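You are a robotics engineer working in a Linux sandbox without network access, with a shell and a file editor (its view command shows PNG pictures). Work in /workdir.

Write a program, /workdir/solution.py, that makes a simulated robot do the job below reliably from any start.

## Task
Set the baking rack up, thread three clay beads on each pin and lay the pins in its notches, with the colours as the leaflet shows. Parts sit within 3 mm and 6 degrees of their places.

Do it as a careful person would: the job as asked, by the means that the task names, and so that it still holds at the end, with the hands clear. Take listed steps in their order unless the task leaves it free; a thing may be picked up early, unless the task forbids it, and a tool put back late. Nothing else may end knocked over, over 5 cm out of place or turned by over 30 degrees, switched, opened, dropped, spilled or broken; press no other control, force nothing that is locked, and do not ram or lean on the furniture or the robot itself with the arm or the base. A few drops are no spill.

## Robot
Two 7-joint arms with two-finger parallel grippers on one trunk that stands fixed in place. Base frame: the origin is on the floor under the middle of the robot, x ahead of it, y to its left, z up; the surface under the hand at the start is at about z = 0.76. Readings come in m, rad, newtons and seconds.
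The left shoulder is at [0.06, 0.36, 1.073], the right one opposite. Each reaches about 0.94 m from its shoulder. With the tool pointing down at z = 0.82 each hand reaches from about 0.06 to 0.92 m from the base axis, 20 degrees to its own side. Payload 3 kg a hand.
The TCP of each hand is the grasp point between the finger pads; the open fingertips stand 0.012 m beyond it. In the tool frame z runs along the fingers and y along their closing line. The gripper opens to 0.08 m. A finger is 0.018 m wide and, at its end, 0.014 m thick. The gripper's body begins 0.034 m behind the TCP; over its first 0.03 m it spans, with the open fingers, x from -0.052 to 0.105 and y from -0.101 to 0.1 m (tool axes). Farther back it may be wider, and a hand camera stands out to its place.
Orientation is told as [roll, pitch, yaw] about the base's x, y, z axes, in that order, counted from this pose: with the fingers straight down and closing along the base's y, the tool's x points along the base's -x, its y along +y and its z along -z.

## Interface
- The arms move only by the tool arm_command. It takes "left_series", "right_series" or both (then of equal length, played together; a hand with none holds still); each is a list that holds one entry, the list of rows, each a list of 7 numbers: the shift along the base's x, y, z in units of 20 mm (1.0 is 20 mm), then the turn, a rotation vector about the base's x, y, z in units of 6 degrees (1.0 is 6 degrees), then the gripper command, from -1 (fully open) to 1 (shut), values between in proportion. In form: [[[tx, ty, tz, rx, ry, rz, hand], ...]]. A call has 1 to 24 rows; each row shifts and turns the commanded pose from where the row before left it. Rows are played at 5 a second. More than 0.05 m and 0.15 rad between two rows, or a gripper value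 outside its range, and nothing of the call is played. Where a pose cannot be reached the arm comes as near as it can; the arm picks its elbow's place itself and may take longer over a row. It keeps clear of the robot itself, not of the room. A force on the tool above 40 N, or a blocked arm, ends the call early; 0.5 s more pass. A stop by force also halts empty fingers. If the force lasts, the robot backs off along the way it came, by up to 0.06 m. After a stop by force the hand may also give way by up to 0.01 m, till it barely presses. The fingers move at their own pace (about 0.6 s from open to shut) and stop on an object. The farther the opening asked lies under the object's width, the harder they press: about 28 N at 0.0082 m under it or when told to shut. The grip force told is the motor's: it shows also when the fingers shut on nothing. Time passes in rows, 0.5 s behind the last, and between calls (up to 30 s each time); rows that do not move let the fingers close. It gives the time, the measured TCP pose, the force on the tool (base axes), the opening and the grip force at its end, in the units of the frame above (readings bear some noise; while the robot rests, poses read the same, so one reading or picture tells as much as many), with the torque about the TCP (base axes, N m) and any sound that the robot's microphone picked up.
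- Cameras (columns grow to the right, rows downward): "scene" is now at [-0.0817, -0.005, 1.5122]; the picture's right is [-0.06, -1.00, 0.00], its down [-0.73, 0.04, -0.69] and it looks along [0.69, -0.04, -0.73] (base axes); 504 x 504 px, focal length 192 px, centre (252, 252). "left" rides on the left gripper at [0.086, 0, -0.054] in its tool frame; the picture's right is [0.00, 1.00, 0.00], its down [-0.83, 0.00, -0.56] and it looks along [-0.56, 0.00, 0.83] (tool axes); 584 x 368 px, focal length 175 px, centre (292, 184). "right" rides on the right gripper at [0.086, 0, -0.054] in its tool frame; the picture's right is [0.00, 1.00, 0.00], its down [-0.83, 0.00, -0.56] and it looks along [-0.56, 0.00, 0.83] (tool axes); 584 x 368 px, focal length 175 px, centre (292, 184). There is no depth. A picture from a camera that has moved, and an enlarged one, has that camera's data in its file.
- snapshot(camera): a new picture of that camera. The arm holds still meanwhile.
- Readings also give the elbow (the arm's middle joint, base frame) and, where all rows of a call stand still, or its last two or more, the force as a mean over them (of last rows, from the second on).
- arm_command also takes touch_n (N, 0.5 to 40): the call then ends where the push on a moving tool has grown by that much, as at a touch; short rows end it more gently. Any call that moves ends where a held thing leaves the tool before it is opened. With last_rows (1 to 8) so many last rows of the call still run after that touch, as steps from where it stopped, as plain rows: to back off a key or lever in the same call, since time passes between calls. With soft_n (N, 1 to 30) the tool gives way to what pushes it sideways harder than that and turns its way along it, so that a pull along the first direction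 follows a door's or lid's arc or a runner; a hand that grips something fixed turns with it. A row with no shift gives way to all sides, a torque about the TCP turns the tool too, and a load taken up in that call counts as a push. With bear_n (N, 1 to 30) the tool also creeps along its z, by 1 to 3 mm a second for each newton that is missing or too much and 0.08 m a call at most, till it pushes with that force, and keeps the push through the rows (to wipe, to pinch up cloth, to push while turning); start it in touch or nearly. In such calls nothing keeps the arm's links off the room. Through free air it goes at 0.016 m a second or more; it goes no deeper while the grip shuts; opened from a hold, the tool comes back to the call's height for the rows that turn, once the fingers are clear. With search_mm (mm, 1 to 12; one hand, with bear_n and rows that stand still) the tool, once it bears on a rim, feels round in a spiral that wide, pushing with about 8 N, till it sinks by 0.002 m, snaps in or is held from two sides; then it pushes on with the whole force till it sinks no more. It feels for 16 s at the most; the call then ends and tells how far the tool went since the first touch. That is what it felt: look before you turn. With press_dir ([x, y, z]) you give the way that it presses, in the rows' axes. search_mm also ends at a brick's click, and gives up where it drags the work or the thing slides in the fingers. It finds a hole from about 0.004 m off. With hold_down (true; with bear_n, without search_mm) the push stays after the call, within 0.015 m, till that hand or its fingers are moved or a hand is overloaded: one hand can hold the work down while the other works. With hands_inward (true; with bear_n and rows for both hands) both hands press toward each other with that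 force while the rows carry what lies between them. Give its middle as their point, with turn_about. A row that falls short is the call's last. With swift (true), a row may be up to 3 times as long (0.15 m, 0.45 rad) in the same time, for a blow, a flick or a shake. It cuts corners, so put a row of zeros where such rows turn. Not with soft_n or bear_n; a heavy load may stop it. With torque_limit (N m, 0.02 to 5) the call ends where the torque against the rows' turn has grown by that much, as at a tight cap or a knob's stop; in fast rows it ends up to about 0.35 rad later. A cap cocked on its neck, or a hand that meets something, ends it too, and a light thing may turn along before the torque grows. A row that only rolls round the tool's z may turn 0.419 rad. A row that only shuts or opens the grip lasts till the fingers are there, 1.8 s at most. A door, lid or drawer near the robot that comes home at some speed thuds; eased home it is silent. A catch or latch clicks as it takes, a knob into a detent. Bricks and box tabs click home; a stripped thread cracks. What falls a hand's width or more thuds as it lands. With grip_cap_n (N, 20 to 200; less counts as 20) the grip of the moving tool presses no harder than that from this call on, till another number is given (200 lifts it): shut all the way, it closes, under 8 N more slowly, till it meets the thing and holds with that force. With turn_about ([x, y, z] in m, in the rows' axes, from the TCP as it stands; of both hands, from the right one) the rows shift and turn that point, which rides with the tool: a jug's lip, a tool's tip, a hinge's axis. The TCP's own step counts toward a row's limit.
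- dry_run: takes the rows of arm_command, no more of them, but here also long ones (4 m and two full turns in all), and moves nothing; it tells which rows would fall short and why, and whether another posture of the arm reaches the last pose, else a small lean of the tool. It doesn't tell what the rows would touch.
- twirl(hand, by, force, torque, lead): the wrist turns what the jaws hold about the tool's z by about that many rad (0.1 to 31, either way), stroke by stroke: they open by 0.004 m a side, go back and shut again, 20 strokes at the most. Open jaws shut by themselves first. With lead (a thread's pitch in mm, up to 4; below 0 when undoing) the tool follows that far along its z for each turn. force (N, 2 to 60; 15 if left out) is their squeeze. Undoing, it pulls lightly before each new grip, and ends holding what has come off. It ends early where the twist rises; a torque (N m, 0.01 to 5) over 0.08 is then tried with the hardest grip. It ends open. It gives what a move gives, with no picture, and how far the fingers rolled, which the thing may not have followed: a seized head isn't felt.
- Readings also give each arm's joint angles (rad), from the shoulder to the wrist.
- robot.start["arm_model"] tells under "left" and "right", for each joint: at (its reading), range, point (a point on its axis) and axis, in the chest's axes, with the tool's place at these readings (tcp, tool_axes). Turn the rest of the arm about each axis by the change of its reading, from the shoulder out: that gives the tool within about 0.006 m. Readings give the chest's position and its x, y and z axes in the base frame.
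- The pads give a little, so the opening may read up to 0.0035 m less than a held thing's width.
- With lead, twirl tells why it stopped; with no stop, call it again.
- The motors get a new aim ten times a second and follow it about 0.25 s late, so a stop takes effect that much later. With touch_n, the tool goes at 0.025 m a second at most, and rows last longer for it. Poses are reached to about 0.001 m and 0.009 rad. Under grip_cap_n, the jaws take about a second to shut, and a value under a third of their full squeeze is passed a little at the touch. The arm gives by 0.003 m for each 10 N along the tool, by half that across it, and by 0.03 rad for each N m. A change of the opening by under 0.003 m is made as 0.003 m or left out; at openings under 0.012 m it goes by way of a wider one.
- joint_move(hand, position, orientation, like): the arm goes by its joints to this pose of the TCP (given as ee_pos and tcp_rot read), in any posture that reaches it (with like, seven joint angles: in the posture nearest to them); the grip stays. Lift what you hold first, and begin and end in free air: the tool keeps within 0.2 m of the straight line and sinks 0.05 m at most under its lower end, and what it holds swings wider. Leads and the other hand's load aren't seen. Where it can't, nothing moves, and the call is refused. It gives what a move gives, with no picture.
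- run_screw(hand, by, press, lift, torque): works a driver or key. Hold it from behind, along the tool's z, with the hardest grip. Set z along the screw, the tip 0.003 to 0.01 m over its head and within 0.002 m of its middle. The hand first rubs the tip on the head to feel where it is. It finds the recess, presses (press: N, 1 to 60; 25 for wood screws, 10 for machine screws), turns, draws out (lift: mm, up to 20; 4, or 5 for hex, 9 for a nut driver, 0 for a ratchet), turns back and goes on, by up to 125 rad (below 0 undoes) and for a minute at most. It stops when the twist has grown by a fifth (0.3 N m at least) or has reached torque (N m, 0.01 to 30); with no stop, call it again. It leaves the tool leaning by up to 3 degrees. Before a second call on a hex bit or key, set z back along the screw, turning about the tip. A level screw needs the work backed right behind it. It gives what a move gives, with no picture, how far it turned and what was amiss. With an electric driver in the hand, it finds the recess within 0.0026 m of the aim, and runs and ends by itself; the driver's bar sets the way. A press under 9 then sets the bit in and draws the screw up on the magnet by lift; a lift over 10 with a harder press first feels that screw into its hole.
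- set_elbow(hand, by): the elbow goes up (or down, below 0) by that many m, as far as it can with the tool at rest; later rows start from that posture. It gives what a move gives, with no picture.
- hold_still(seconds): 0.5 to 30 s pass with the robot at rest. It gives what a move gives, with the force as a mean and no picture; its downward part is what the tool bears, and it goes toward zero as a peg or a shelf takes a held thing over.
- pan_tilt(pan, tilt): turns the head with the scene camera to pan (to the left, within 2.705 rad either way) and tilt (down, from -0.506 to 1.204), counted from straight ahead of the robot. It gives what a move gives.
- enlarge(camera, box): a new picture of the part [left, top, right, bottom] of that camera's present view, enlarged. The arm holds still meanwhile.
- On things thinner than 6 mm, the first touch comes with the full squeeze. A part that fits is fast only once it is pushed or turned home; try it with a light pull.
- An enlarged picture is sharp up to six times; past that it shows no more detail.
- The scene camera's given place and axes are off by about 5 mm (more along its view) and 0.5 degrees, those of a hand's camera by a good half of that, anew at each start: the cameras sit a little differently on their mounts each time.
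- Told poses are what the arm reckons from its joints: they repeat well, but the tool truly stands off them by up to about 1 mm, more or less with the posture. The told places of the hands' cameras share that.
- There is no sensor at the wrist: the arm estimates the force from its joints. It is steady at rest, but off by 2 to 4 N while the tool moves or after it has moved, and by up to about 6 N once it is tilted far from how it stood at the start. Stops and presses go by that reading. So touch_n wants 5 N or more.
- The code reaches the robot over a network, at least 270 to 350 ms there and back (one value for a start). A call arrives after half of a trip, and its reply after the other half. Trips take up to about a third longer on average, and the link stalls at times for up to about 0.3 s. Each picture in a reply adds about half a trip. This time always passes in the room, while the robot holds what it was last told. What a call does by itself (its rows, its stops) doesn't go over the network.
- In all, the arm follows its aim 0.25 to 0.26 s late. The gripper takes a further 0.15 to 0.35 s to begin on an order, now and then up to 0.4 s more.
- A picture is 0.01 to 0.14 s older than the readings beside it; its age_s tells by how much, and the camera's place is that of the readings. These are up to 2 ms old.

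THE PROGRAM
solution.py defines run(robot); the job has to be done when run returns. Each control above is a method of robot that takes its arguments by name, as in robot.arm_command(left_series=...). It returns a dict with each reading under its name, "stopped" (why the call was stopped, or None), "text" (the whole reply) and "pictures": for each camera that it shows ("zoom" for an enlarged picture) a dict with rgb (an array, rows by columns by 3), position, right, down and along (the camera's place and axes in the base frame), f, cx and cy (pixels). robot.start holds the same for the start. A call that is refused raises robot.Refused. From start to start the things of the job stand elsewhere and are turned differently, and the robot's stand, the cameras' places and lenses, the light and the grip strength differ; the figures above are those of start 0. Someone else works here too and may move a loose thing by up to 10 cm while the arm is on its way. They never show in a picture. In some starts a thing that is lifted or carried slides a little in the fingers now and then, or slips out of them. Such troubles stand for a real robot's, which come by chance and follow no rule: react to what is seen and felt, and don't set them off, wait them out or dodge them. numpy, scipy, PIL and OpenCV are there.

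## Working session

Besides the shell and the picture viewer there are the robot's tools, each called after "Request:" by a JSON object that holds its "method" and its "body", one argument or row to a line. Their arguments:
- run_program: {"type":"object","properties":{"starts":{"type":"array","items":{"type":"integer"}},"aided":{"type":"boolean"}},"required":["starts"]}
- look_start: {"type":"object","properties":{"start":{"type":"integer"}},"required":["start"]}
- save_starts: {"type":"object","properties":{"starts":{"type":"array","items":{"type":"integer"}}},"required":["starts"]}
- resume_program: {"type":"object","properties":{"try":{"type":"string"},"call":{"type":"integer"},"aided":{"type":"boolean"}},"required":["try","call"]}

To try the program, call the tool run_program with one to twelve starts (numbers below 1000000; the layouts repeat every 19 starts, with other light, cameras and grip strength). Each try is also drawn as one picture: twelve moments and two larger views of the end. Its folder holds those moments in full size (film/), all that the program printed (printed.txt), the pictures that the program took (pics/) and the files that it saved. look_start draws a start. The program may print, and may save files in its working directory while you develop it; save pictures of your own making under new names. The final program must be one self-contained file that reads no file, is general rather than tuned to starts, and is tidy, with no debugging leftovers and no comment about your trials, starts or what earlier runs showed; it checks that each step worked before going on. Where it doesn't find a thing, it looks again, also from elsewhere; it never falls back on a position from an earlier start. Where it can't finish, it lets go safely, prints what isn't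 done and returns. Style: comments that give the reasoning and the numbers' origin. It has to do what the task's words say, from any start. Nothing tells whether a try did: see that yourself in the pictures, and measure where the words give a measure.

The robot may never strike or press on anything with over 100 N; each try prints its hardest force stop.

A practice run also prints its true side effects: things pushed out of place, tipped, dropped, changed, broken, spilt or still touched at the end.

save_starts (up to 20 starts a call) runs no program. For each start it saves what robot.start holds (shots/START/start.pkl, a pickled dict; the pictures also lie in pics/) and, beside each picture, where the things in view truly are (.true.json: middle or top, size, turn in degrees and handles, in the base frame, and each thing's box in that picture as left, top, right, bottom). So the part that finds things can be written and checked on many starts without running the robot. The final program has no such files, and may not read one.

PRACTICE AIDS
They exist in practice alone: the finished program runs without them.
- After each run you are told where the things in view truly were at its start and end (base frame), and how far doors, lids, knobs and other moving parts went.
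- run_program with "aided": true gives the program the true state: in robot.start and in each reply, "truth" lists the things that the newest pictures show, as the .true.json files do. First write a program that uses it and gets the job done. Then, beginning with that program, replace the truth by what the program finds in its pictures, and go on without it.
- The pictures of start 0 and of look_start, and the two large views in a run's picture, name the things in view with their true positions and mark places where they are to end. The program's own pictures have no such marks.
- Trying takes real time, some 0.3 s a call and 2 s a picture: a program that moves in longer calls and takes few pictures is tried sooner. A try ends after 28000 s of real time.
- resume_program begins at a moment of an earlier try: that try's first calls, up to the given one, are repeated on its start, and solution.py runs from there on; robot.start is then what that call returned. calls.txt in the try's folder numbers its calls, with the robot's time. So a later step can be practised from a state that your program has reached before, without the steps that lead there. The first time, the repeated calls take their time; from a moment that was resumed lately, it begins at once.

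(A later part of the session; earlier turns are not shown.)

Request:
{"method": "run_program", "body": {
  "starts": [200,201,202,203,204,205,206,207,208,209,210,211]
}}

```text
start 200: the program ran to its end; ended at 979 s after 569 calls; force stops 0; side effects: none; picture: runs/037_start200/film.png
truly, at the start (base frame, m): notched rack side middle [0.585, 0.315, 0.797], turned -90.0 degrees; notched rack side middle [0.585, 0.275, 0.797], turned -90.0 degrees; bead pin middle [0.52, 0.2, 0.835], turned -90.0 degrees; clay bead middle [0.449, -0.071, 0.779], turned 25.0 degrees; clay bead middle [0.616, -0.231, 0.779], turned 174.0 degrees; clay bead middle [0.428, 0.142, 0.779], turned -118.0 degrees; bead pin middle [0.585, 0.2, 0.835], turned -90.0 degrees; clay bead middle [0.425, 0.093, 0.779], turned 162.0 degrees; clay bead middle [0.473, -0.017, 0.779], turned -140.0 degrees; clay bead middle [0.45, -0.293, 0.77], turned 64.0 degrees; bead pin middle [0.65, 0.2, 0.835], turned -90.0 degrees; clay bead middle [0.56, -0.225, 0.779], turned -141.0 degrees; clay bead middle [0.487, 0.115, 0.779], turned 55.0 degrees; clay bead middle [0.733, -0.21, 0.77], turned 90.0 degrees; baking rack base middle [0.61, 0.06, 0.776], turned -90.0 degrees; bead board middle [0.57, 0.06, 0.775], turned -90.0 degrees
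truly, at the end (base frame, m): notched rack side middle [0.61, 0.098, 0.797], turned -90.0 degrees; notched rack side middle [0.61, 0.021, 0.797], turned -90.0 degrees; bead pin middle [0.57, 0.059, 0.809], turned 180.0 degrees; clay bead middle [0.65, 0.08, 0.809], turned -180.0 degrees; clay bead middle [0.65, 0.06, 0.809], turned 0.0 degrees; clay bead middle [0.65, 0.04, 0.809], turned 179.0 degrees; bead pin middle [0.61, 0.06, 0.809], turned 179.0 degrees; clay bead middle [0.611, 0.08, 0.809], turned -1.0 degrees; clay bead middle [0.61, 0.06, 0.809], turned -1.0 degrees; clay bead middle [0.61, 0.04, 0.809], turned 175.0 degrees; bead pin middle [0.65, 0.06, 0.809], turned -180.0 degrees; clay bead middle [0.57, 0.08, 0.809], turned 0.0 degrees; clay bead middle [0.57, 0.06, 0.809], turned 180.0 degrees; clay bead middle [0.57, 0.04, 0.809], turned 0.0 degrees
The rack is set up and all three pins lie in it.

start 201: the program ran to its end; ended at 902 s after 533 calls; force stops 0; side effects: none; picture: runs/037_start201/film.png
truly, at the start (base frame, m): notched rack side middle [0.813, 0.127, 0.797], turned -135.0 degrees; notched rack side middle [0.785, 0.099, 0.797], turned -135.0 degrees; bead pin middle [0.686, 0.092, 0.835], turned -135.0 degrees; clay bead middle [0.34, -0.169, 0.779], turned 42.0 degrees; clay bead middle [0.713, 0.012, 0.779], turned 113.0 degrees; clay bead middle [0.479, 0.001, 0.779], turned -80.0 degrees; bead pin middle [0.732, 0.046, 0.835], turned -135.0 degrees; clay bead middle [0.437, -0.202, 0.779], turned -152.0 degrees; clay bead middle [0.45, -0.035, 0.779], turned -160.0 degrees; clay bead middle [0.386, -0.076, 0.779], turned 134.0 degrees; bead pin middle [0.778, 0.0, 0.835], turned -135.0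 degrees; clay bead middle [0.373, -0.119, 0.779], turned -2.0 degrees; clay bead middle [0.438, -0.26, 0.779], turned -132.0 degrees; clay bead middle [0.54, 0.044, 0.779], turned -20.0 degrees; bead board middle [0.622, -0.042, 0.775], turned -135.0 degrees; bead rack leaflet middle [0.822, -0.254, 0.893], turned -139.0 degrees
truly, at the end (base frame, m): notched rack side middle [0.679, -0.044, 0.797], turned -135.0 degrees; notched rack side middle [0.625, -0.099, 0.797], turned -135.0 degrees; bead pin middle [0.623, -0.044, 0.809], turned 135.0 degrees; clay bead middle [0.694, -0.086, 0.809], turned 134.0 degrees; clay bead middle [0.68, -0.1, 0.809], turned -44.0 degrees; clay bead middle [0.665, -0.114, 0.809], turned -45.0 degrees; bead pin middle [0.651, -0.072, 0.809], turned 135.0 degrees; clay bead middle [0.666, -0.057, 0.809], turned 135.0 degrees; clay bead middle [0.651, -0.072, 0.809], turned 135.0 degrees; clay bead middle [0.636, -0.086, 0.809], turned 135.0 degrees; bead pin middle [0.679, -0.1, 0.809], turned 135.0 degrees; clay bead middle [0.638, -0.029, 0.809], turned -45.0 degrees; clay bead middle [0.624, -0.043, 0.809], turned 135.0 degrees; clay bead middle [0.609, -0.058, 0.809], turned -45.0 degrees
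The rack is set up and all three pins lie in it.

start 202: the program ran to its end; ended at 990 s after 564 calls; force stops 0; side effects: none; picture: runs/037_start202/film.png
truly, at the start (base frame, m): notched rack side middle [0.813, 0.198, 0.797], turned -135.0 degrees; notched rack side middle [0.785, 0.17, 0.797], turned -135.0 degrees; bead pin middle [0.686, 0.163, 0.835], turned -135.0 degrees; clay bead middle [0.315, -0.051, 0.77], turned 50.0 degrees; clay bead middle [0.634, 0.129, 0.779], turned -115.0 degrees; clay bead middle [0.357, -0.211, 0.77], turned -38.0 degrees; bead pin middle [0.732, 0.117, 0.835], turned -135.0 degrees; clay bead middle [0.421, -0.214, 0.77], turned 139.0 degrees; clay bead middle [0.474, 0.03, 0.779], turned 104.0 degrees; clay bead middle [0.559, 0.121, 0.779], turned -108.0 degrees; bead pin middle [0.778, 0.071, 0.835], turned -135.0 degrees; clay bead middle [0.424, 0.019, 0.779], turned -159.0 degrees; clay bead middle [0.353, -0.114, 0.779], turned 162.0 degrees; clay bead middle [0.491, -0.025, 0.779], turned -154.0 degrees; baking rack base middle [0.651, 0.0, 0.776], turned -135.0 degrees; bead board middle [0.622, 0.028, 0.775], turned -135.0 degrees
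truly, at the end (base frame, m): notched rack side middle [0.678, 0.027, 0.797], turned -135.0 degrees; notched rack side middle [0.623, -0.027, 0.797], turned -135.0 degrees; bead pin middle [0.623, 0.029, 0.809], turned 135.0 degrees; clay bead middle [0.693, -0.014, 0.809], turned -45.0 degrees; clay bead middle [0.679, -0.028, 0.809], turned 135.0 degrees; clay bead middle [0.665, -0.043, 0.809], turned -45.0 degrees; bead pin middle [0.65, 0.0, 0.809], turned 135.0 degrees; clay bead middle [0.665, 0.014, 0.809], turned 135.0 degrees; clay bead middle [0.65, 0.0, 0.809], turned 135.0 degrees; clay bead middle [0.636, -0.014, 0.809], turned -45.0 degrees; bead pin middle [0.678, -0.029, 0.809], turned 135.0 degrees; clay bead middle [0.638, 0.043, 0.809], turned 135.0 degrees; clay bead middle [0.622, 0.028, 0.809], turned 135.0 degrees; clay bead middle [0.608, 0.014, 0.809], turned -45.0 degrees; kitchen scale tare button middle [0.445, -0.805, 0.929], slid to -0.0 (shut 0.0, open 0.002)
truly, parts that move: kitchen scale tare button slides from 0 (shut) to 2 (open) mm: -0 at the start, -0 to -0 on the way, -0 at the end
The rack is set up and all three pins lie in it.

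start 203: the program ran to its end; ended at 1043 s after 596 calls; force stops 0; side effects: none; picture: runs/037_start203/film.png
truly, at the start (base frame, m): notched rack side middle [0.884, 0.198, 0.797], turned -135.0 degrees; notched rack side middle [0.856, 0.17, 0.797], turned -135.0 degrees; bead pin middle [0.757, 0.163, 0.835], turned -135.0 degrees; clay bead middle [0.791, 0.079, 0.779], turned -135.0 degrees; clay bead middle [0.609, 0.056, 0.779], turned 86.0 degrees; clay bead middle [0.617, -0.163, 0.779], turned 58.0 degrees; bead pin middle [0.803, 0.117, 0.835], turned -135.0 degrees; clay bead middle [0.631, -0.042, 0.779], turned 135.0 degrees; clay bead middle [0.574, 0.174, 0.77], turned -154.0 degrees; clay bead middle [0.528, -0.097, 0.779], turned 168.0 degrees; bead pin middle [0.849, 0.071, 0.835], turned -135.0 degrees; clay bead middle [0.588, -0.235, 0.779], turned -62.0 degrees; clay bead middle [0.548, -0.152, 0.779], turned -85.0 degrees; clay bead middle [0.437, -0.034, 0.779], turned -172.0 degrees; bead board middle [0.693, 0.028, 0.775], turned -135.0 degrees; baking rack base middle [0.721, 0.0, 0.776], turned -135.0 degrees
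truly, at the end (base frame, m): notched rack side middle [0.748, 0.027, 0.797], turned -135.0 degrees; notched rack side middle [0.694, -0.027, 0.797], turned -135.0 degrees; bead pin middle [0.693, 0.029, 0.809], turned 135.0 degrees; clay bead middle [0.763, -0.014, 0.809], turned 135.0 degrees; clay bead middle [0.749, -0.028, 0.809], turned 135.0 degrees; clay bead middle [0.735, -0.042, 0.809], turned -45.0 degrees; bead pin middle [0.721, 0.0, 0.809], turned 134.0 degrees; clay bead middle [0.735, 0.014, 0.809], turned 134.0 degrees; clay bead middle [0.721, 0.0, 0.809], turned 134.0 degrees; clay bead middle [0.706, -0.014, 0.809], turned 134.0 degrees; bead pin middle [0.749, -0.028, 0.809], turned 135.0 degrees; clay bead middle [0.708, 0.043, 0.809], turned -45.0 degrees; clay bead middle [0.693, 0.029, 0.809], turned 135.0 degrees; clay bead middle [0.679, 0.015, 0.809], turned 135.0 degrees
Trying again: bead 2 of the far pin is no longer as it was.
The rack is set up and all three pins lie in it.

start 204: the program ran to its end; ended at 998 s after 575 calls; force stops 0; side effects: none; picture: runs/037_start204/film.png
truly, at the start (base frame, m): notched rack side middle [0.884, 0.198, 0.797], turned -135.0 degrees; notched rack side middle [0.856, 0.17, 0.797], turned -135.0 degrees; bead pin middle [0.757, 0.163, 0.835], turned -135.0 degrees; clay bead middle [0.584, -0.031, 0.779], turned -99.0 degrees; clay bead middle [0.662, 0.119, 0.779], turned 61.0 degrees; clay bead middle [0.636, 0.154, 0.779], turned 48.0 degrees; bead pin middle [0.803, 0.117, 0.835], turned -135.0 degrees; clay bead middle [0.678, 0.171, 0.779], turned -17.0 degrees; clay bead middle [0.458, -0.115, 0.779], turned -146.0 degrees; bead pin middle [0.849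, 0.071, 0.835], turned -135.0 degrees; clay bead middle [0.542, 0.032, 0.779], turned -120.0 degrees; clay bead middle [0.619, 0.048, 0.779], turned 180.0 degrees; clay bead middle [0.504, -0.278, 0.77], turned 95.0 degrees; bead rack leaflet middle [0.893, -0.165, 0.893], turned -134.0 degrees; burnt clay offcut middle [0.682, -0.435, 0.764], turned -83.0 degrees; burnt clay offcut middle [0.721, -0.424, 0.766], turned -135.0 degrees
truly, at the end (base frame, m): notched rack side middle [0.748, 0.027, 0.797], turned -135.0 degrees; notched rack side middle [0.694, -0.027, 0.797], turned -135.0 degrees; bead pin middle [0.693, 0.029, 0.809], turned 135.0 degrees; clay bead middle [0.764, -0.013, 0.809], turned -45.0 degrees; clay bead middle [0.75, -0.027, 0.809], turned -45.0 degrees; clay bead middle [0.736, -0.041, 0.809], turned -45.0 degrees; bead pin middle [0.721, 0.001, 0.809], turned 135.0 degrees; clay bead middle [0.735, 0.015, 0.809], turned 135.0 degrees; clay bead middle [0.721, 0.001, 0.809], turned -45.0 degrees; clay bead middle [0.707, -0.014, 0.809], turned 135.0 degrees; bead pin middle [0.749, -0.028, 0.809], turned 135.0 degrees; clay bead middle [0.707, 0.043, 0.809], turned 135.0 degrees; clay bead middle [0.693, 0.029, 0.809], turned 135.0 degrees; clay bead middle [0.679, 0.015, 0.809], turned 135.0 degrees
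Trying again: bead 1 of the far pin is no longer as it was.
The rack is set up and all three pins lie in it.

start 205: the program ran to its end; ended at 969 s after 570 calls; force stops 0; side effects: none; picture: runs/037_start205/film.png
truly, at the start (base frame, m): notched rack side middle [0.635, 0.265, 0.797], turned -90.0 degrees; notched rack side middle [0.635, 0.225, 0.797], turned -90.0 degrees; bead pin middle [0.57, 0.15, 0.835], turned -90.0 degrees; clay bead middle [0.509, 0.039, 0.779], turned 156.0 degrees; clay bead middle [0.635, -0.218, 0.779], turned -15.0 degrees; clay bead middle [0.716, -0.265, 0.779], turned 29.0 degrees; bead pin middle [0.635, 0.15, 0.835], turned -90.0 degrees; clay bead middle [0.458, -0.155, 0.77], turned 7.0 degrees; clay bead middle [0.51, -0.275, 0.779], turned -24.0 degrees; clay bead middle [0.455, -0.276, 0.77], turned 91.0 degrees; bead pin middle [0.7, 0.15, 0.835], turned -90.0 degrees; clay bead middle [0.705, -0.203, 0.779], turned 61.0 degrees; clay bead middle [0.657, -0.107, 0.779], turned 172.0 degrees; clay bead middle [0.576, -0.098, 0.779], turned -43.0 degrees; baking rack base middle [0.66, 0.01, 0.776], turned -90.0 degrees; bead board middle [0.62, 0.01, 0.775], turned -90.0 degrees
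truly, at the end (base frame, m): notched rack side middle [0.658, 0.049, 0.797], turned -90.0 degrees; notched rack side middle [0.658, -0.029, 0.797], turned -90.0 degrees; bead pin middle [0.618, 0.01, 0.809], turned -180.0 degrees; clay bead middle [0.697, 0.03, 0.809], turned 0.0 degrees; clay bead middle [0.698, 0.01, 0.809], turned -180.0 degrees; clay bead middle [0.698, -0.01, 0.809], turned 0.0 degrees; bead pin middle [0.658, 0.01, 0.809], turned -180.0 degrees; clay bead middle [0.658, 0.031, 0.809], turned -180.0 degrees; clay bead middle [0.658, 0.011, 0.809], turned -180.0 degrees; clay bead middle [0.659, -0.009, 0.809], turned -180.0 degrees; bead pin middle [0.698, 0.009, 0.809], turned -180.0 degrees; clay bead middle [0.618, 0.03, 0.809], turned -180.0 degrees; clay bead middle [0.617, 0.01, 0.809], turned 0.0 degrees; clay bead middle [0.618, -0.01, 0.809], turned -180.0 degrees
The rack is set up and all three pins lie in it.

start 206: the program ran to its end; ended at 1863 s after 907 calls; force stops 0; side effects: bead purple on the floor; bead pin2 on the floor; picture: runs/037_start206/film.png
truly, at the start (base frame, m): notched rack side middle [0.884, 0.198, 0.797], turned -135.0 degrees; notched rack side middle [0.856, 0.17, 0.797], turned -135.0 degrees; bead pin middle [0.757, 0.163, 0.835], turned -135.0 degrees; clay bead middle [0.659, 0.185, 0.779], turned 115.0 degrees; clay bead middle [0.587, -0.011, 0.779], turned 37.0 degrees; clay bead middle [0.542, -0.037, 0.779], turned 60.0 degrees; bead pin middle [0.803, 0.117, 0.835], turned -135.0 degrees; clay bead middle [0.631, 0.052, 0.779], turned 36.0 degrees; clay bead middle [0.419, -0.141, 0.77], turned 58.0 degrees; clay bead middle [0.586, 0.097, 0.779],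 turned 122.0 degrees; bead pin middle [0.849, 0.071, 0.835], turned -135.0 degrees; clay bead middle [0.514, -0.135, 0.779], turned -5.0 degrees; clay bead middle [0.541, -0.32, 0.77], turned 120.0 degrees; clay bead middle [0.613, 0.152, 0.779], turned -22.0 degrees; bead board middle [0.693, 0.028, 0.775], turned -135.0 degrees; baking rack base middle [0.721, 0.0, 0.776], turned -135.0 degrees
truly, at the end (base frame, m): notched rack side middle [0.749, 0.027, 0.797], turned -135.0 degrees; notched rack side middle [0.694, -0.027, 0.797], turned -135.0 degrees; bead pin middle [0.757, 0.163, 0.835], turned -135.0 degrees; clay bead middle [0.507, 0.137, 0.03], turned -131.0 degrees; clay bead middle [0.516, 0.131, 0.047], turned 59.0 degrees; clay bead middle [0.525, 0.125, 0.064], turned 92.0 degrees; bead pin middle [0.802, 0.116, 0.835], turned -135.0 degrees; clay bead middle [0.803, 0.117, 0.813], turned -172.0 degrees; clay bead middle [0.802, 0.116, 0.833], turned 131.0 degrees; clay bead middle [0.802, 0.116, 0.853], turned 168.0 degrees; bead pin middle [0.519, 0.129, 0.054], turned -161.0 degrees; clay bead middle [0.757, 0.163, 0.813], turned -50.0 degrees; clay bead middle [0.757, 0.163, 0.833], turned -95.0 degrees; clay bead middle [0.757, 0.162, 0.853], turned -62.0 degrees
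Trying again: the left hand does not reach its pose.
Trying again: the left hand does not reach its pose.
Trying again: the left hand has no clear route.
Trying again: the left hand has no clear route.
Trying again: the left hand has no clear route.
Trying again: the left hand does not reach its pose.
Trying again: the far pin is not to be seen in the block.
Trying again: the far pin is not to be seen in the block.
Trying again: the far pin is not to be seen in the block.
Trying again: the far pin is not to be seen in the block.
Trying again: the far pin is not to be seen in the block.
Trying again: the far pin is not to be seen in the block.
Trying again: the far pin is not to be seen in the block.
Trying again: the far pin is not to be seen in the block.
Trying again: the far pin is not to be seen in the block.
Giving up: a step keeps failing.
Not done: the far pin is not laid; the middle pin is not laid; the near pin is not laid.

start 207: the program ran to its end; ended at 987 s after 560 calls; force stops 0; side effects: none; picture: runs/037_start207/film.png
truly, at the start (base frame, m): notched rack side middle [0.884, 0.198, 0.797], turned -135.0 degrees; notched rack side middle [0.856, 0.17, 0.797], turned -135.0 degrees; bead pin middle [0.757, 0.163, 0.835], turned -135.0 degrees; clay bead middle [0.612, 0.029, 0.779], turned -129.0 degrees; clay bead middle [0.636, -0.091, 0.779], turned 57.0 degrees; clay bead middle [0.525, -0.081, 0.779], turned 147.0 degrees; bead pin middle [0.803, 0.117, 0.835], turned -135.0 degrees; clay bead middle [0.595, -0.241, 0.779], turned 27.0 degrees; clay bead middle [0.481, 0.044, 0.77], turned 119.0 degrees; bead pin middle [0.849, 0.071, 0.835], turned -135.0 degrees; clay bead middle [0.583, 0.147, 0.77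], turned 72.0 degrees; clay bead middle [0.461, -0.147, 0.779], turned 174.0 degrees; clay bead middle [0.523, -0.146, 0.779], turned -56.0 degrees; baking rack base middle [0.721, 0.0, 0.776], turned -135.0 degrees; bead rack leaflet middle [0.938, -0.14, 0.893], turned -131.0 degrees; bead board middle [0.693, 0.028, 0.775], turned -135.0 degrees
truly, at the end (base frame, m): notched rack side middle [0.748, 0.027, 0.797], turned -135.0 degrees; notched rack side middle [0.694, -0.027, 0.797], turned -135.0 degrees; bead pin middle [0.692, 0.028, 0.809], turned 135.0 degrees; clay bead middle [0.764, -0.014, 0.809], turned 135.0 degrees; clay bead middle [0.75, -0.028, 0.809], turned -45.0 degrees; clay bead middle [0.736, -0.042, 0.809], turned -45.0 degrees; bead pin middle [0.721, 0.0, 0.809], turned 135.0 degrees; clay bead middle [0.736, 0.014, 0.809], turned 134.0 degrees; clay bead middle [0.721, 0.0, 0.809], turned 135.0 degrees; clay bead middle [0.707, -0.014, 0.809], turned 135.0 degrees; bead pin middle [0.75, -0.028, 0.809], turned 135.0 degrees; clay bead middle [0.707, 0.043, 0.809], turned -45.0 degrees; clay bead middle [0.693, 0.029, 0.809], turned 135.0 degrees; clay bead middle [0.679, 0.015, 0.809], turned -45.0 degrees
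The rack is set up and all three pins lie in it.

start 208: the program ran to its end; ended at 996 s after 567 calls; force stops 0; side effects: none; picture: runs/037_start208/film.png
truly, at the start (base frame, m): notched rack side middle [0.813, 0.127, 0.797], turned -135.0 degrees; notched rack side middle [0.785, 0.099, 0.797], turned -135.0 degrees; bead pin middle [0.686, 0.092, 0.835], turned -135.0 degrees; clay bead middle [0.477, -0.005, 0.779], turned 117.0 degrees; clay bead middle [0.506, 0.027, 0.779], turned -8.0 degrees; clay bead middle [0.407, -0.01, 0.77], turned 32.0 degrees; bead pin middle [0.732, 0.046, 0.835], turned -135.0 degrees; clay bead middle [0.422, -0.336, 0.77], turned -60.0 degrees; clay bead middle [0.462, -0.188, 0.779], turned 42.0 degrees; clay bead middle [0.528, -0.029, 0.779], turned -148.0 degrees; bead pin middle [0.778, 0.0, 0.835], turned -135.0 degrees; clay bead middle [0.588, 0.078, 0.779], turned 79.0 degrees; clay bead middle [0.418, -0.213, 0.779], turned -52.0 degrees; clay bead middle [0.596, -0.163, 0.779], turned -150.0 degrees; bead rack leaflet middle [0.799, -0.273, 0.893], turned -132.0 degrees; burnt clay offcut middle [0.611, -0.506, 0.764], turned -83.0 degrees
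truly, at the end (base frame, m): notched rack side middle [0.678, -0.043, 0.797], turned -135.0 degrees; notched rack side middle [0.623, -0.098, 0.797], turned -135.0 degrees; bead pin middle [0.622, -0.042, 0.809], turned -45.0 degrees; clay bead middle [0.694, -0.084, 0.809], turned 135.0 degrees; clay bead middle [0.679, -0.098, 0.809], turned 135.0 degrees; clay bead middle [0.665, -0.112, 0.809], turned 134.0 degrees; bead pin middle [0.65, -0.071, 0.809], turned 135.0 degrees; clay bead middle [0.665, -0.057, 0.809], turned 135.0 degrees; clay bead middle [0.65, -0.071, 0.809], turned -45.0 degrees; clay bead middle [0.636, -0.085, 0.809], turned 135.0 degrees; bead pin middle [0.678, -0.099, 0.809], turned 135.0 degrees; clay bead middle [0.636, -0.028, 0.809], turned 132.0 degrees; clay bead middle [0.622, -0.042, 0.809], turned -45.0 degrees; clay bead middle [0.608, -0.056, 0.809], turned 135.0 degrees; kitchen scale tare button middle [0.445, -0.876, 0.929], slid to -0.0 (shut 0.0, open 0.002)
truly, parts that move: kitchen scale tare button slides from 0 (shut) to 2 (open) mm: -0 at the start, -0 to -0 on the way, -0 at the end
The rack is set up and all three pins lie in it.

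start 209: the program ran to its end; ended at 1037 s after 570 calls; force stops 0; side effects: none; picture: runs/037_start209/film.png
truly, at the start (base frame, m): notched rack side middle [0.813, 0.198, 0.797], turned -135.0 degrees; notched rack side middle [0.785, 0.17, 0.797], turned -135.0 degrees; bead pin middle [0.686, 0.163, 0.835], turned -135.0 degrees; clay bead middle [0.407, -0.013, 0.779], turned -52.0 degrees; clay bead middle [0.459, 0.106, 0.77], turned -134.0 degrees; clay bead middle [0.573, 0.172, 0.779], turned -41.0 degrees; bead pin middle [0.732, 0.117, 0.835], turned -135.0 degrees; clay bead middle [0.513, -0.226, 0.779], turned 22.0 degrees; clay bead middle [0.39, -0.24, 0.77], turned -61.0 degrees; clay bead middle [0.43, -0.072, 0.779], turned -17.0 degrees; bead pin middle [0.778, 0.071, 0.835], turned -135.0 degrees; clay bead middle [0.51, 0.148, 0.77], turned -9.0 degrees; clay bead middle [0.598, -0.094, 0.779], turned 1.0 degrees; clay bead middle [0.527, -0.169, 0.779], turned 157.0 degrees; baking rack base middle [0.651, 0.0, 0.776], turned -135.0 degrees; bead rack leaflet middle [0.814, -0.198, 0.893], turned -134.0 degrees
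truly, at the end (base frame, m): notched rack side middle [0.678, 0.027, 0.797], turned -135.0 degrees; notched rack side middle [0.623, -0.027, 0.797], turned -135.0 degrees; bead pin middle [0.686, 0.163, 0.835], turned -135.0 degrees; clay bead middle [0.778, 0.071, 0.813], turned 8.0 degrees; clay bead middle [0.778, 0.071, 0.833], turned 63.0 degrees; clay bead middle [0.778, 0.07, 0.853], turned -87.0 degrees; bead pin middle [0.732, 0.117, 0.835], turned -135.0 degrees; clay bead middle [0.732, 0.117, 0.813], turned -23.0 degrees; clay bead middle [0.732, 0.116, 0.853], turned 27.0 degrees; bead pin middle [0.778, 0.071, 0.835], turned -135.0 degrees; clay bead middle [0.566, -0.043, 0.779], turned -95.0 degrees; clay bead middle [0.598, -0.094, 0.779], turned 1.0 degrees; clay bead middle [0.527, -0.169, 0.779], turned 157.0 degrees; kitchen scale tare button middle [0.445, -0.805, 0.929], slid to -0.0 (shut 0.0, open 0.002)
truly, parts that move: kitchen scale tare button slides from 0 (shut) to 2 (open) mm: -0 at the start, -0 to -0 on the way, -0 at the end
Giving up: a step keeps failing.
Not done: bead 1 of the near pin is not threaded; bead 2 of the near pin is not threaded; bead 3 of the near pin is not threaded; the far pin is not laid; the middle pin is not laid; the near pin is not laid.

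start 210: the program ran to its end; ended at 1130 s after 623 calls; force stops 0; side effects: none; picture: runs/037_start210/film.png
truly, at the start (base frame, m): notched rack side middle [0.635, 0.265, 0.797], turned -90.0 degrees; notched rack side middle [0.635, 0.225, 0.797], turned -90.0 degrees; bead pin middle [0.57, 0.15, 0.835], turned -90.0 degrees; clay bead middle [0.448, -0.086, 0.77], turned 68.0 degrees; clay bead middle [0.583, -0.247, 0.779], turned -13.0 degrees; clay bead middle [0.553, -0.056, 0.779], turned 36.0 degrees; bead pin middle [0.635, 0.15, 0.835], turned -90.0 degrees; clay bead middle [0.506, 0.018, 0.779], turned -9.0 degrees; clay bead middle [0.509, -0.236, 0.779], turned 46.0 degrees; clay bead middle [0.508, -0.068, 0.779], turned -38.0 degrees; bead pin middle [0.7, 0.15, 0.835], turned -90.0 degrees; clay bead middle [0.776, -0.299, 0.77], turned -49.0 degrees; clay bead middle [0.631, -0.224, 0.779], turned -76.0 degrees; clay bead middle [0.635, -0.113, 0.779], turned 73.0 degrees; baking rack base middle [0.66, 0.01, 0.776], turned -90.0 degrees; bead board middle [0.62, 0.01, 0.775], turned -90.0 degrees
truly, at the end (base frame, m): notched rack side middle [0.661, 0.048, 0.797], turned -90.0 degrees; notched rack side middle [0.661, -0.029, 0.797], turned -90.0 degrees; bead pin middle [0.621, 0.01, 0.809], turned 179.0 degrees; clay bead middle [0.701, 0.031, 0.809], turned -180.0 degrees; clay bead middle [0.701, 0.011, 0.809], turned -180.0 degrees; clay bead middle [0.701, -0.009, 0.809], turned -180.0 degrees; bead pin middle [0.661, 0.009, 0.809], turned -180.0 degrees; clay bead middle [0.661, 0.03, 0.809], turned -180.0 degrees; clay bead middle [0.661, 0.01, 0.809], turned -180.0 degrees; clay bead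 middle [0.661, -0.011, 0.809], turned -180.0 degrees; bead pin middle [0.701, 0.01, 0.809], turned -180.0 degrees; clay bead middle [0.621, 0.03, 0.809], turned 0.0 degrees; clay bead middle [0.621, 0.01, 0.809], turned 179.0 degrees; clay bead middle [0.62, -0.01, 0.809], turned -1.0 degrees
The rack is set up and all three pins lie in it.

start 211: the program ran to its end; ended at 995 s after 563 calls; force stops 0; side effects: none; picture: runs/037_start211/film.png
truly, at the start (base frame, m): notched rack side middle [0.485, 0.615, 0.797], turned -90.0 degrees; notched rack side middle [0.485, 0.575, 0.797], turned -90.0 degrees; bead pin middle [0.42, 0.5, 0.835], turned -90.0 degrees; clay bead middle [0.362, 0.432, 0.779], turned 54.0 degrees; clay bead middle [0.422, 0.273, 0.779], turned 84.0 degrees; clay bead middle [0.306, 0.272, 0.77], turned 167.0 degrees; bead pin middle [0.485, 0.5, 0.835], turned -90.0 degrees; clay bead middle [0.361, 0.309, 0.779], turned 23.0 degrees; clay bead middle [0.5, 0.114, 0.779], turned -38.0 degrees; clay bead middle [0.59, 0.07, 0.779], turned 62.0 degrees; bead pin middle [0.55, 0.5, 0.835], turned -90.0 degrees; clay bead middle [0.544, 0.461, 0.779], turned 144.0 degrees; clay bead middle [0.445, 0.098, 0.779], turned -109.0 degrees; clay bead middle [0.497, 0.065, 0.779], turned 75.0 degrees; bead board middle [0.47, 0.36, 0.775], turned -90.0 degrees; baking rack base middle [0.51, 0.36, 0.776], turned -90.0 degrees
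truly, at the end (base frame, m): notched rack side middle [0.51, 0.398, 0.797], turned -90.0 degrees; notched rack side middle [0.51, 0.321, 0.797], turned -90.0 degrees; bead pin middle [0.47, 0.36, 0.809], turned 0.0 degrees; clay bead middle [0.55, 0.38, 0.809], turned 0.0 degrees; clay bead middle [0.55, 0.359, 0.809], turned 179.0 degrees; clay bead middle [0.55, 0.339, 0.809], turned 180.0 degrees; bead pin middle [0.51, 0.36, 0.809], turned 180.0 degrees; clay bead middle [0.511, 0.38, 0.809], turned 0.0 degrees; clay bead middle [0.51, 0.36, 0.809], turned 180.0 degrees; clay bead middle [0.51, 0.34, 0.809], turned 0.0 degrees; bead pin middle [0.55, 0.359, 0.809], turned 0.0 degrees; clay bead middle [0.47, 0.38, 0.809], turned 180.0 degrees; clay bead middle [0.47, 0.36, 0.809], turned -1.0 degrees; clay bead middle [0.47, 0.34, 0.809], turned 0.0 degrees
The rack is set up and all three pins lie in it.
```

View /workdir/runs/037_start206/film.png

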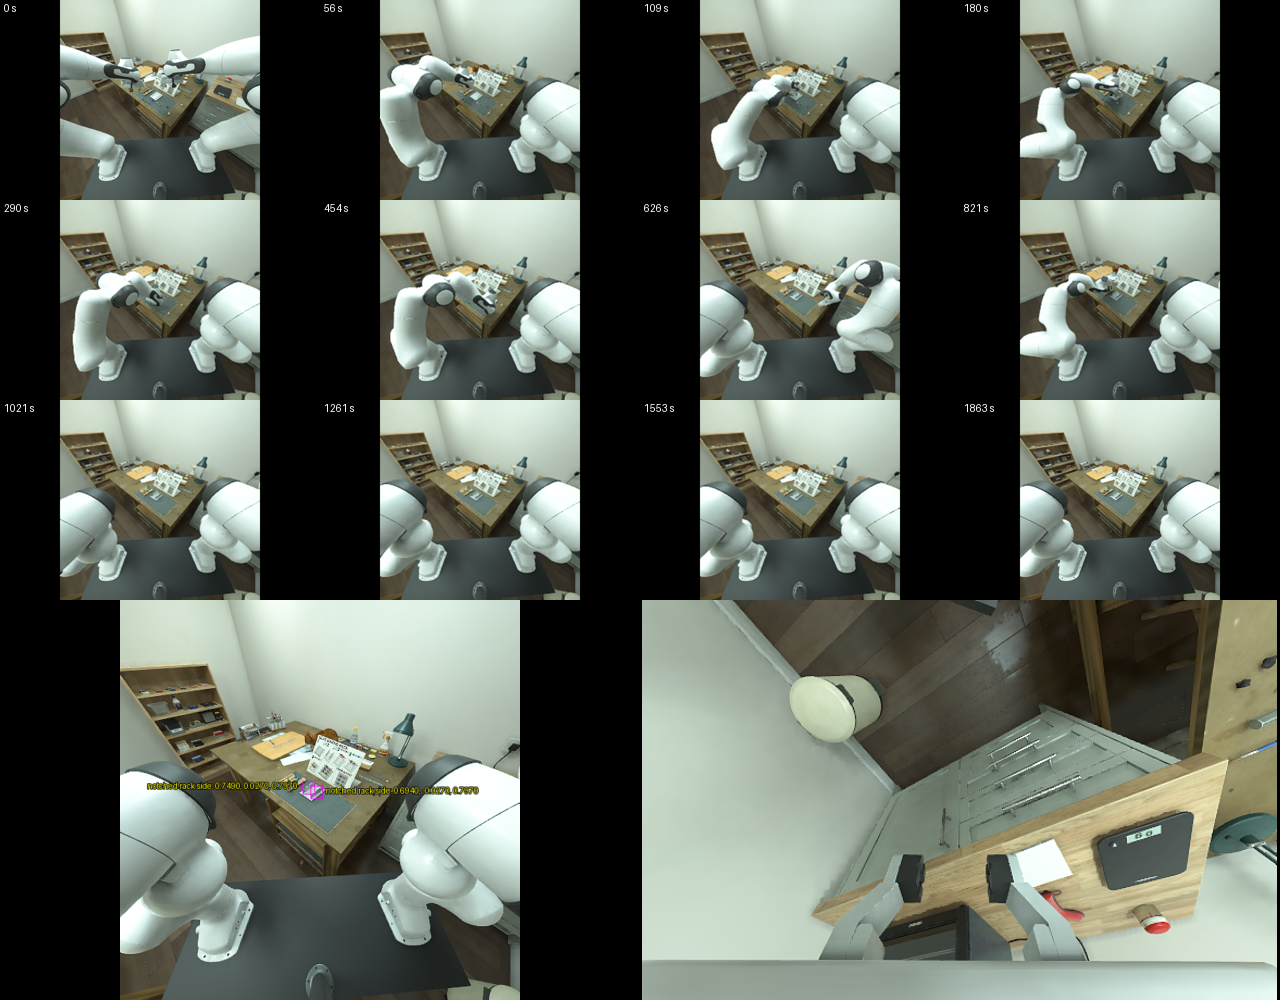

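```bash
cd /workdir; ls runs/037_start206 runs/037_start209; ls runs/037_start206/pics | wc -l; head -5 runs/037_start206/calls.txt | cut -c1-300; cat src/a_arm.py
```

```text
runs/037_start206:
calls.txt
film
film.png
pics
printed.txt
solution.py

runs/037_start209:
calls.txt
film
film.png
pics
printed.txt
solution.py
324
1 0.3 s enlarge
2 1.0 s enlarge
3 3.8 s dry_run
4 8.6 s arm_command
5 11.1 s joint_move
import itertools
from collections import namedtuple

import cv2
import numpy as np
from scipy import ndimage
from scipy.spatial.transform import Rotation

MM = 0.001
DEG = np.pi / 180
UP = np.array([0.0, 0.0, 1.0])


class Trouble(Exception):
    """A step did not work; the caller looks again and retries."""


class NoRoute(Trouble):
    """A hand cannot get to a pose, and has not set out for it."""


def vec(*values):
    return np.array(values, float)


def unit(v):
    return v / np.linalg.norm(v, axis=-1, keepdims=True)


def turn(rotvec):
    return cv2.Rodrigues(np.asarray(rotvec, float))[0]


def turn_between(a, b):
    """Rotation vector that takes orientation a to orientation b."""
    return Rotation.from_matrix(b @ a.T).as_rotvec()


def wrap(angle, period=2 * np.pi):
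    return (angle + period / 2) % period - period / 2


def heading(v):
    return float(np.arctan2(v[1], v[0]))


def level(yaw):
    return vec(np.cos(yaw), np.sin(yaw), 0)


# ---------------------------------------------------------------------------
# Arms
# ---------------------------------------------------------------------------

TOOL_DOWN = np.diag([-1.0, 1.0, -1.0])
FULL_OPENING = 80 * MM


class Pose(namedtuple("Pose", "p yaw tilt")):
    """A tool pose whose closing line is level, which is all this job needs.

    The camera sits behind the tool and faces along yaw.  A positive tilt
    raises the camera and leans the wrist away from it.  Yaw is not wrapped,
    since it stands for a definite winding of the last joint.
    """

    @property
    def R(self):
        return turn(UP * self.yaw) @ turn(vec(0, self.tilt, 0)) @ TOOL_DOWN

    def moved(self, shift):
        return self._replace(p=self.p + shift)

    def at_height(self, z):
        return self._replace(p=vec(self.p[0], self.p[1], z))


def between(a, b, step, turn_step):
    """Poses from a (left out) to b, no farther apart than the given steps."""
    swing = np.hypot(b.yaw - a.yaw, b.tilt - a.tilt)
    n = int(max(1, np.ceil(np.linalg.norm(b.p - a.p) / step), np.ceil(swing / turn_step)))
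    return [Pose(*(x + (y - x) * k / n for x, y in zip(a, b))) for k in range(1, n + 1)]


class Kinematics:
    """The arm model that the robot tells, used to judge poses before moving."""

    def __init__(self, model, chest):
        self.rest = np.array(model["at"])
        self.low, self.high = np.array(model["range"]).T
        self.points = np.array(model["point"]) + chest
        self.axes = unit(np.array(model["axis"]))
        self.tcp = np.array(model["tcp"]) + chest
        self.tool = np.array(model["tool_axes"]).T
        self.shoulder = self.points[0]
        # Parked, the hand is high up beside its shoulder, out of the other arm's way.
        bearing = 75 * DEG * np.sign(self.shoulder[1])
        self.parked = Pose(self.shoulder + 0.33 * level(bearing) + 0.08 * UP, bearing, 0.0)

    def forward(self, q):
        R, t = np.eye(3), np.zeros(3)
        points, axes = [], []
        for point, axis, angle in zip(self.points, self.axes, q - self.rest):
            points.append(R @ point + t)
            axes.append(R @ axis)
            R = R @ turn(axis * angle)
            t = points[-1] - R @ point
        return R @ self.tcp + t, R @ self.tool, np.array(points), np.array(axes)

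    def bearing(self, p):
        return heading(p - self.shoulder)

    def yaws(self, p, step, through=0.0):
        """The yaws, a step apart, to which the last joint can wind at p."""
        sign = np.sign(self.axes[6, 2])
        low, high = sorted(self.bearing(p) + sign * vec(self.low[6], self.high[6]))
        # With the tool tilted, the other wrist joints add to that.
        first = np.ceil((low - 1 - through) / step)
        return np.arange(through + first * step, high + 1, step)

    def solve(self, pose):
        """Elbow-up joint angles for a pose, or None where there are none."""
        R = pose.R
        if np.linalg.norm(pose.p - 0.207 * R[:, 2] - self.shoulder) > 0.81:
            return None
        bearing = self.bearing(pose.p)
        q = vec(bearing * self.axes[0, 2], 0.4, 0, 1.6, 0, 1.1,
                (pose.yaw - bearing) * np.sign(self.axes[6, 2]))
        for _ in range(40):
            p, now, points, axes = self.forward(q)
            # The seventh equation keeps the upper arm untwisted: elbow up.
            miss = np.r_[pose.p - p, 0.3 * cv2.Rodrigues(R @ now.T)[0].ravel(), -0.05 * q[2]]
            if np.abs(miss[:6]).max() < 0.3 * MM:
                return q
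            J = np.vstack([np.cross(axes, p - points).T, 0.3 * axes.T, 0.05 * np.eye(7)[2]])
            dq = np.linalg.solve(J.T @ J + 2e-4 * np.eye(7), J.T @ miss)
            q = q + dq * min(1, 0.5 / np.abs(dq).max())
        return None

    def ease(self, pose):
        """How far (rad) the pose keeps all joints from their ends; below 0 out of reach."""
        # The robot keeps hand and wrist about this far from its own column, and farther from the other arm.
        mirror = vec(1, -1, 1)
        columns = np.array([self.shoulder, self.shoulder * mirror, self.parked.p * mirror])
        tool = np.array([pose.p, pose.p - 0.207 * pose.R[:, 2]])
        if (np.linalg.norm((tool[:, None] - columns)[..., :2], axis=2) < vec(0.22, 0.29, 0.29)).any():
            return -1.0
        q = self.solve(pose)
        if q is None:
            return -1.0
        room = np.minimum(q - self.low, self.high - q)
        # The arm is fully stretched with the elbow at 0.47 rad, before its stop.
        room[3] = min(q[3] - 0.47, self.high[3] - q[3])
        return float(room.min())


class Arm:
    """Moves one hand and keeps track of its commanded pose and its readings."""

    def __init__(self, robot, name, readings):
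        self.robot, self.name, self.readings = robot, name, readings
        self.kinematics = Kinematics(robot.start["arm_model"][name],
                                     np.array(robot.start["chest position"]))
        self.opening = FULL_OPENING
        self.pose = Pose(self.p, 0.0, 0.0)
        self.resync()

    @property
    def p(self):
        return np.array(self.readings[self.name + "_ee_pos"])

    @property
    def R(self):
        return Rotation.from_euler("xyz", self.readings[self.name + "_tcp_rot"]).as_matrix() @ TOOL_DOWN

    @property
    def width(self):
        return self.readings[self.name + "_gripper_width"]

    @property
    def holds(self):
        # The thinnest part, a pin, reads 3.5 mm between the pads.
        return self.opening == 0 and self.width > 1.5 * MM

    def resync(self):
        """Take the measured pose for the commanded one, as the robot does after a stop."""
        R = self.R
        yaw = self.pose.yaw + wrap(heading(R[:, 1]) - np.pi / 2 - self.pose.yaw)
        tilt = np.arctan2(-R[:, 2] @ level(yaw), -R[2, 2])
        self.pose = Pose(self.p, yaw, float(tilt))
        self.aim = self.p, R

    def rows(self, poses):
        p, R = self.aim
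        hand = 1 - 2 * self.opening / FULL_OPENING
        rows = []
        for pose in poses:
            rows.append(np.r_[(pose.p - p) / 0.02, turn_between(R, pose.R) / (6 * DEG), hand].tolist())
            p, R = pose.p, pose.R
        return {self.name + "_series": [rows]}

    def play(self, poses, **options):
        """Play one row for each pose.  Returns why the robot stopped, or None."""
        for first in range(0, len(poses), 24):
            chunk = poses[first:first + 24]
            reply = self.robot.arm_command(**self.rows(chunk), **options)
            self.readings.update(reply)
            self.pose, self.aim = chunk[-1], (chunk[-1].p, chunk[-1].R)
            if reply["stopped"]:
                self.resync()
            if self.opening == 0 and not self.holds:
                raise Trouble(f"the {self.name} hand's fingers are empty")
            if reply["stopped"]:
                return reply["stopped"]
        return None

    def path(self, goals, step, turn_step=0.13):
        poses = [self.pose]
        for goal in goals:
            poses += between(poses[-1], goal, step, turn_step)
        return poses[1:]

    def move(self, *goals, step=40 * MM, turn_step=0.13):
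        """Move through free air; anything else than arriving is trouble."""
        for _ in range(3):
            # A last row that stands still lets the arm settle before it is read.
            stopped = self.play(self.path(goals + goals[-1:], step, turn_step))
            if stopped:
                raise Trouble(f"the {self.name} hand stopped: {stopped}")
            miss = np.linalg.norm(self.p - self.pose.p)
            if miss < 3 * MM and np.linalg.norm(turn_between(self.R, self.pose.R)) < 2 * DEG:
                return
            # A long move may end a little off; after a larger miss the way on is not known to be free.
            dbg('  miss', round(miss / MM, 1), round(np.linalg.norm(turn_between(self.R, self.pose.R)) / DEG, 1))
            self.resync()
            goals = goals[-1:]
            if miss > AMPLE_GAP:
                break
        raise Trouble(f"the {self.name} hand does not reach its pose")

    def can_follow(self, goals):
        """Whether the robot, which also keeps clear of itself, can move through these poses."""
        # Near a stretched wrist the exact way matters, so the rows are as short as one call allows.
        paths = (self.path(goals, 40 * MM * stretch, 0.13 * stretch) for stretch in 1.2 ** np.arange(16))
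        reply = self.robot.dry_run(**self.rows(next(path for path in paths if len(path) <= 24)))
        return "would fall short" not in reply["text"]

    @property
    def twisted(self):
        """Over many moves the elbow drifts aside, while all plans count on its being up."""
        planned = self.kinematics.solve(self.pose)
        return planned is not None and np.abs(self.readings[self.name + "_joint angles"] - planned).max() > 1.0

    def swing(self, goal):
        """Go by the joints to a pose in its planned posture; the hand swings, so it has to be far from everything."""
        orientation = Rotation.from_matrix(goal.R @ TOOL_DOWN).as_euler("xyz")
        dbg('  untwist', self.name, np.round(self.readings[self.name + "_joint angles"], 1))
        try:
            self.readings.update(self.robot.joint_move(hand=self.name, position=goal.p.tolist(),
                                                       orientation=orientation.tolist(),
                                                       like=self.kinematics.solve(goal).tolist()))
        except self.robot.Refused:
            dbg('  untwist refused')
            return      # nothing has moved, and every route is checked for the posture as it is
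        self.pose = goal
        self.resync()

    def climb(self, z):
        """Go straight up toward a height as far as the arm can, however the hand is turned."""
        while self.p[2] < z - 5 * MM:
            before, hand = self.p, 1 - 2 * self.opening / FULL_OPENING
            rows = {self.name + "_series": [[[0, 0, 1, 0, 0, 0, hand]] * 2]}
            if "would fall short" in self.robot.dry_run(**rows)["text"]:
                break
            self.readings.update(self.robot.arm_command(**rows))
            if self.p[2] < before[2] + 20 * MM:
                break
        self.resync()

    def settle(self, goal):
        """Arrive more exactly: a long move ends up to 1.5 mm and half a degree off, which a short one can make good."""
        for _ in range(3):
            self.resync()
            self.move(goal, step=10 * MM, turn_step=0.05)
            if np.linalg.norm(self.p - goal.p) < 0.6 * MM and np.linalg.norm(turn_between(self.R, goal.R)) < 0.4 * DEG:
                break

    def feel(self, goal, step=2 * MM, touch=6):
        """Creep to a pose.  Returns whether the hand met something on the way."""
        return bool(self.play(self.path([goal], step, 0.02), touch_n=touch))

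    def grip(self, opening):
        """Set the fingers; the rows cover their delay and their travel."""
        self.opening = opening
        self.play([self.pose] * 2)
        return self.width
```

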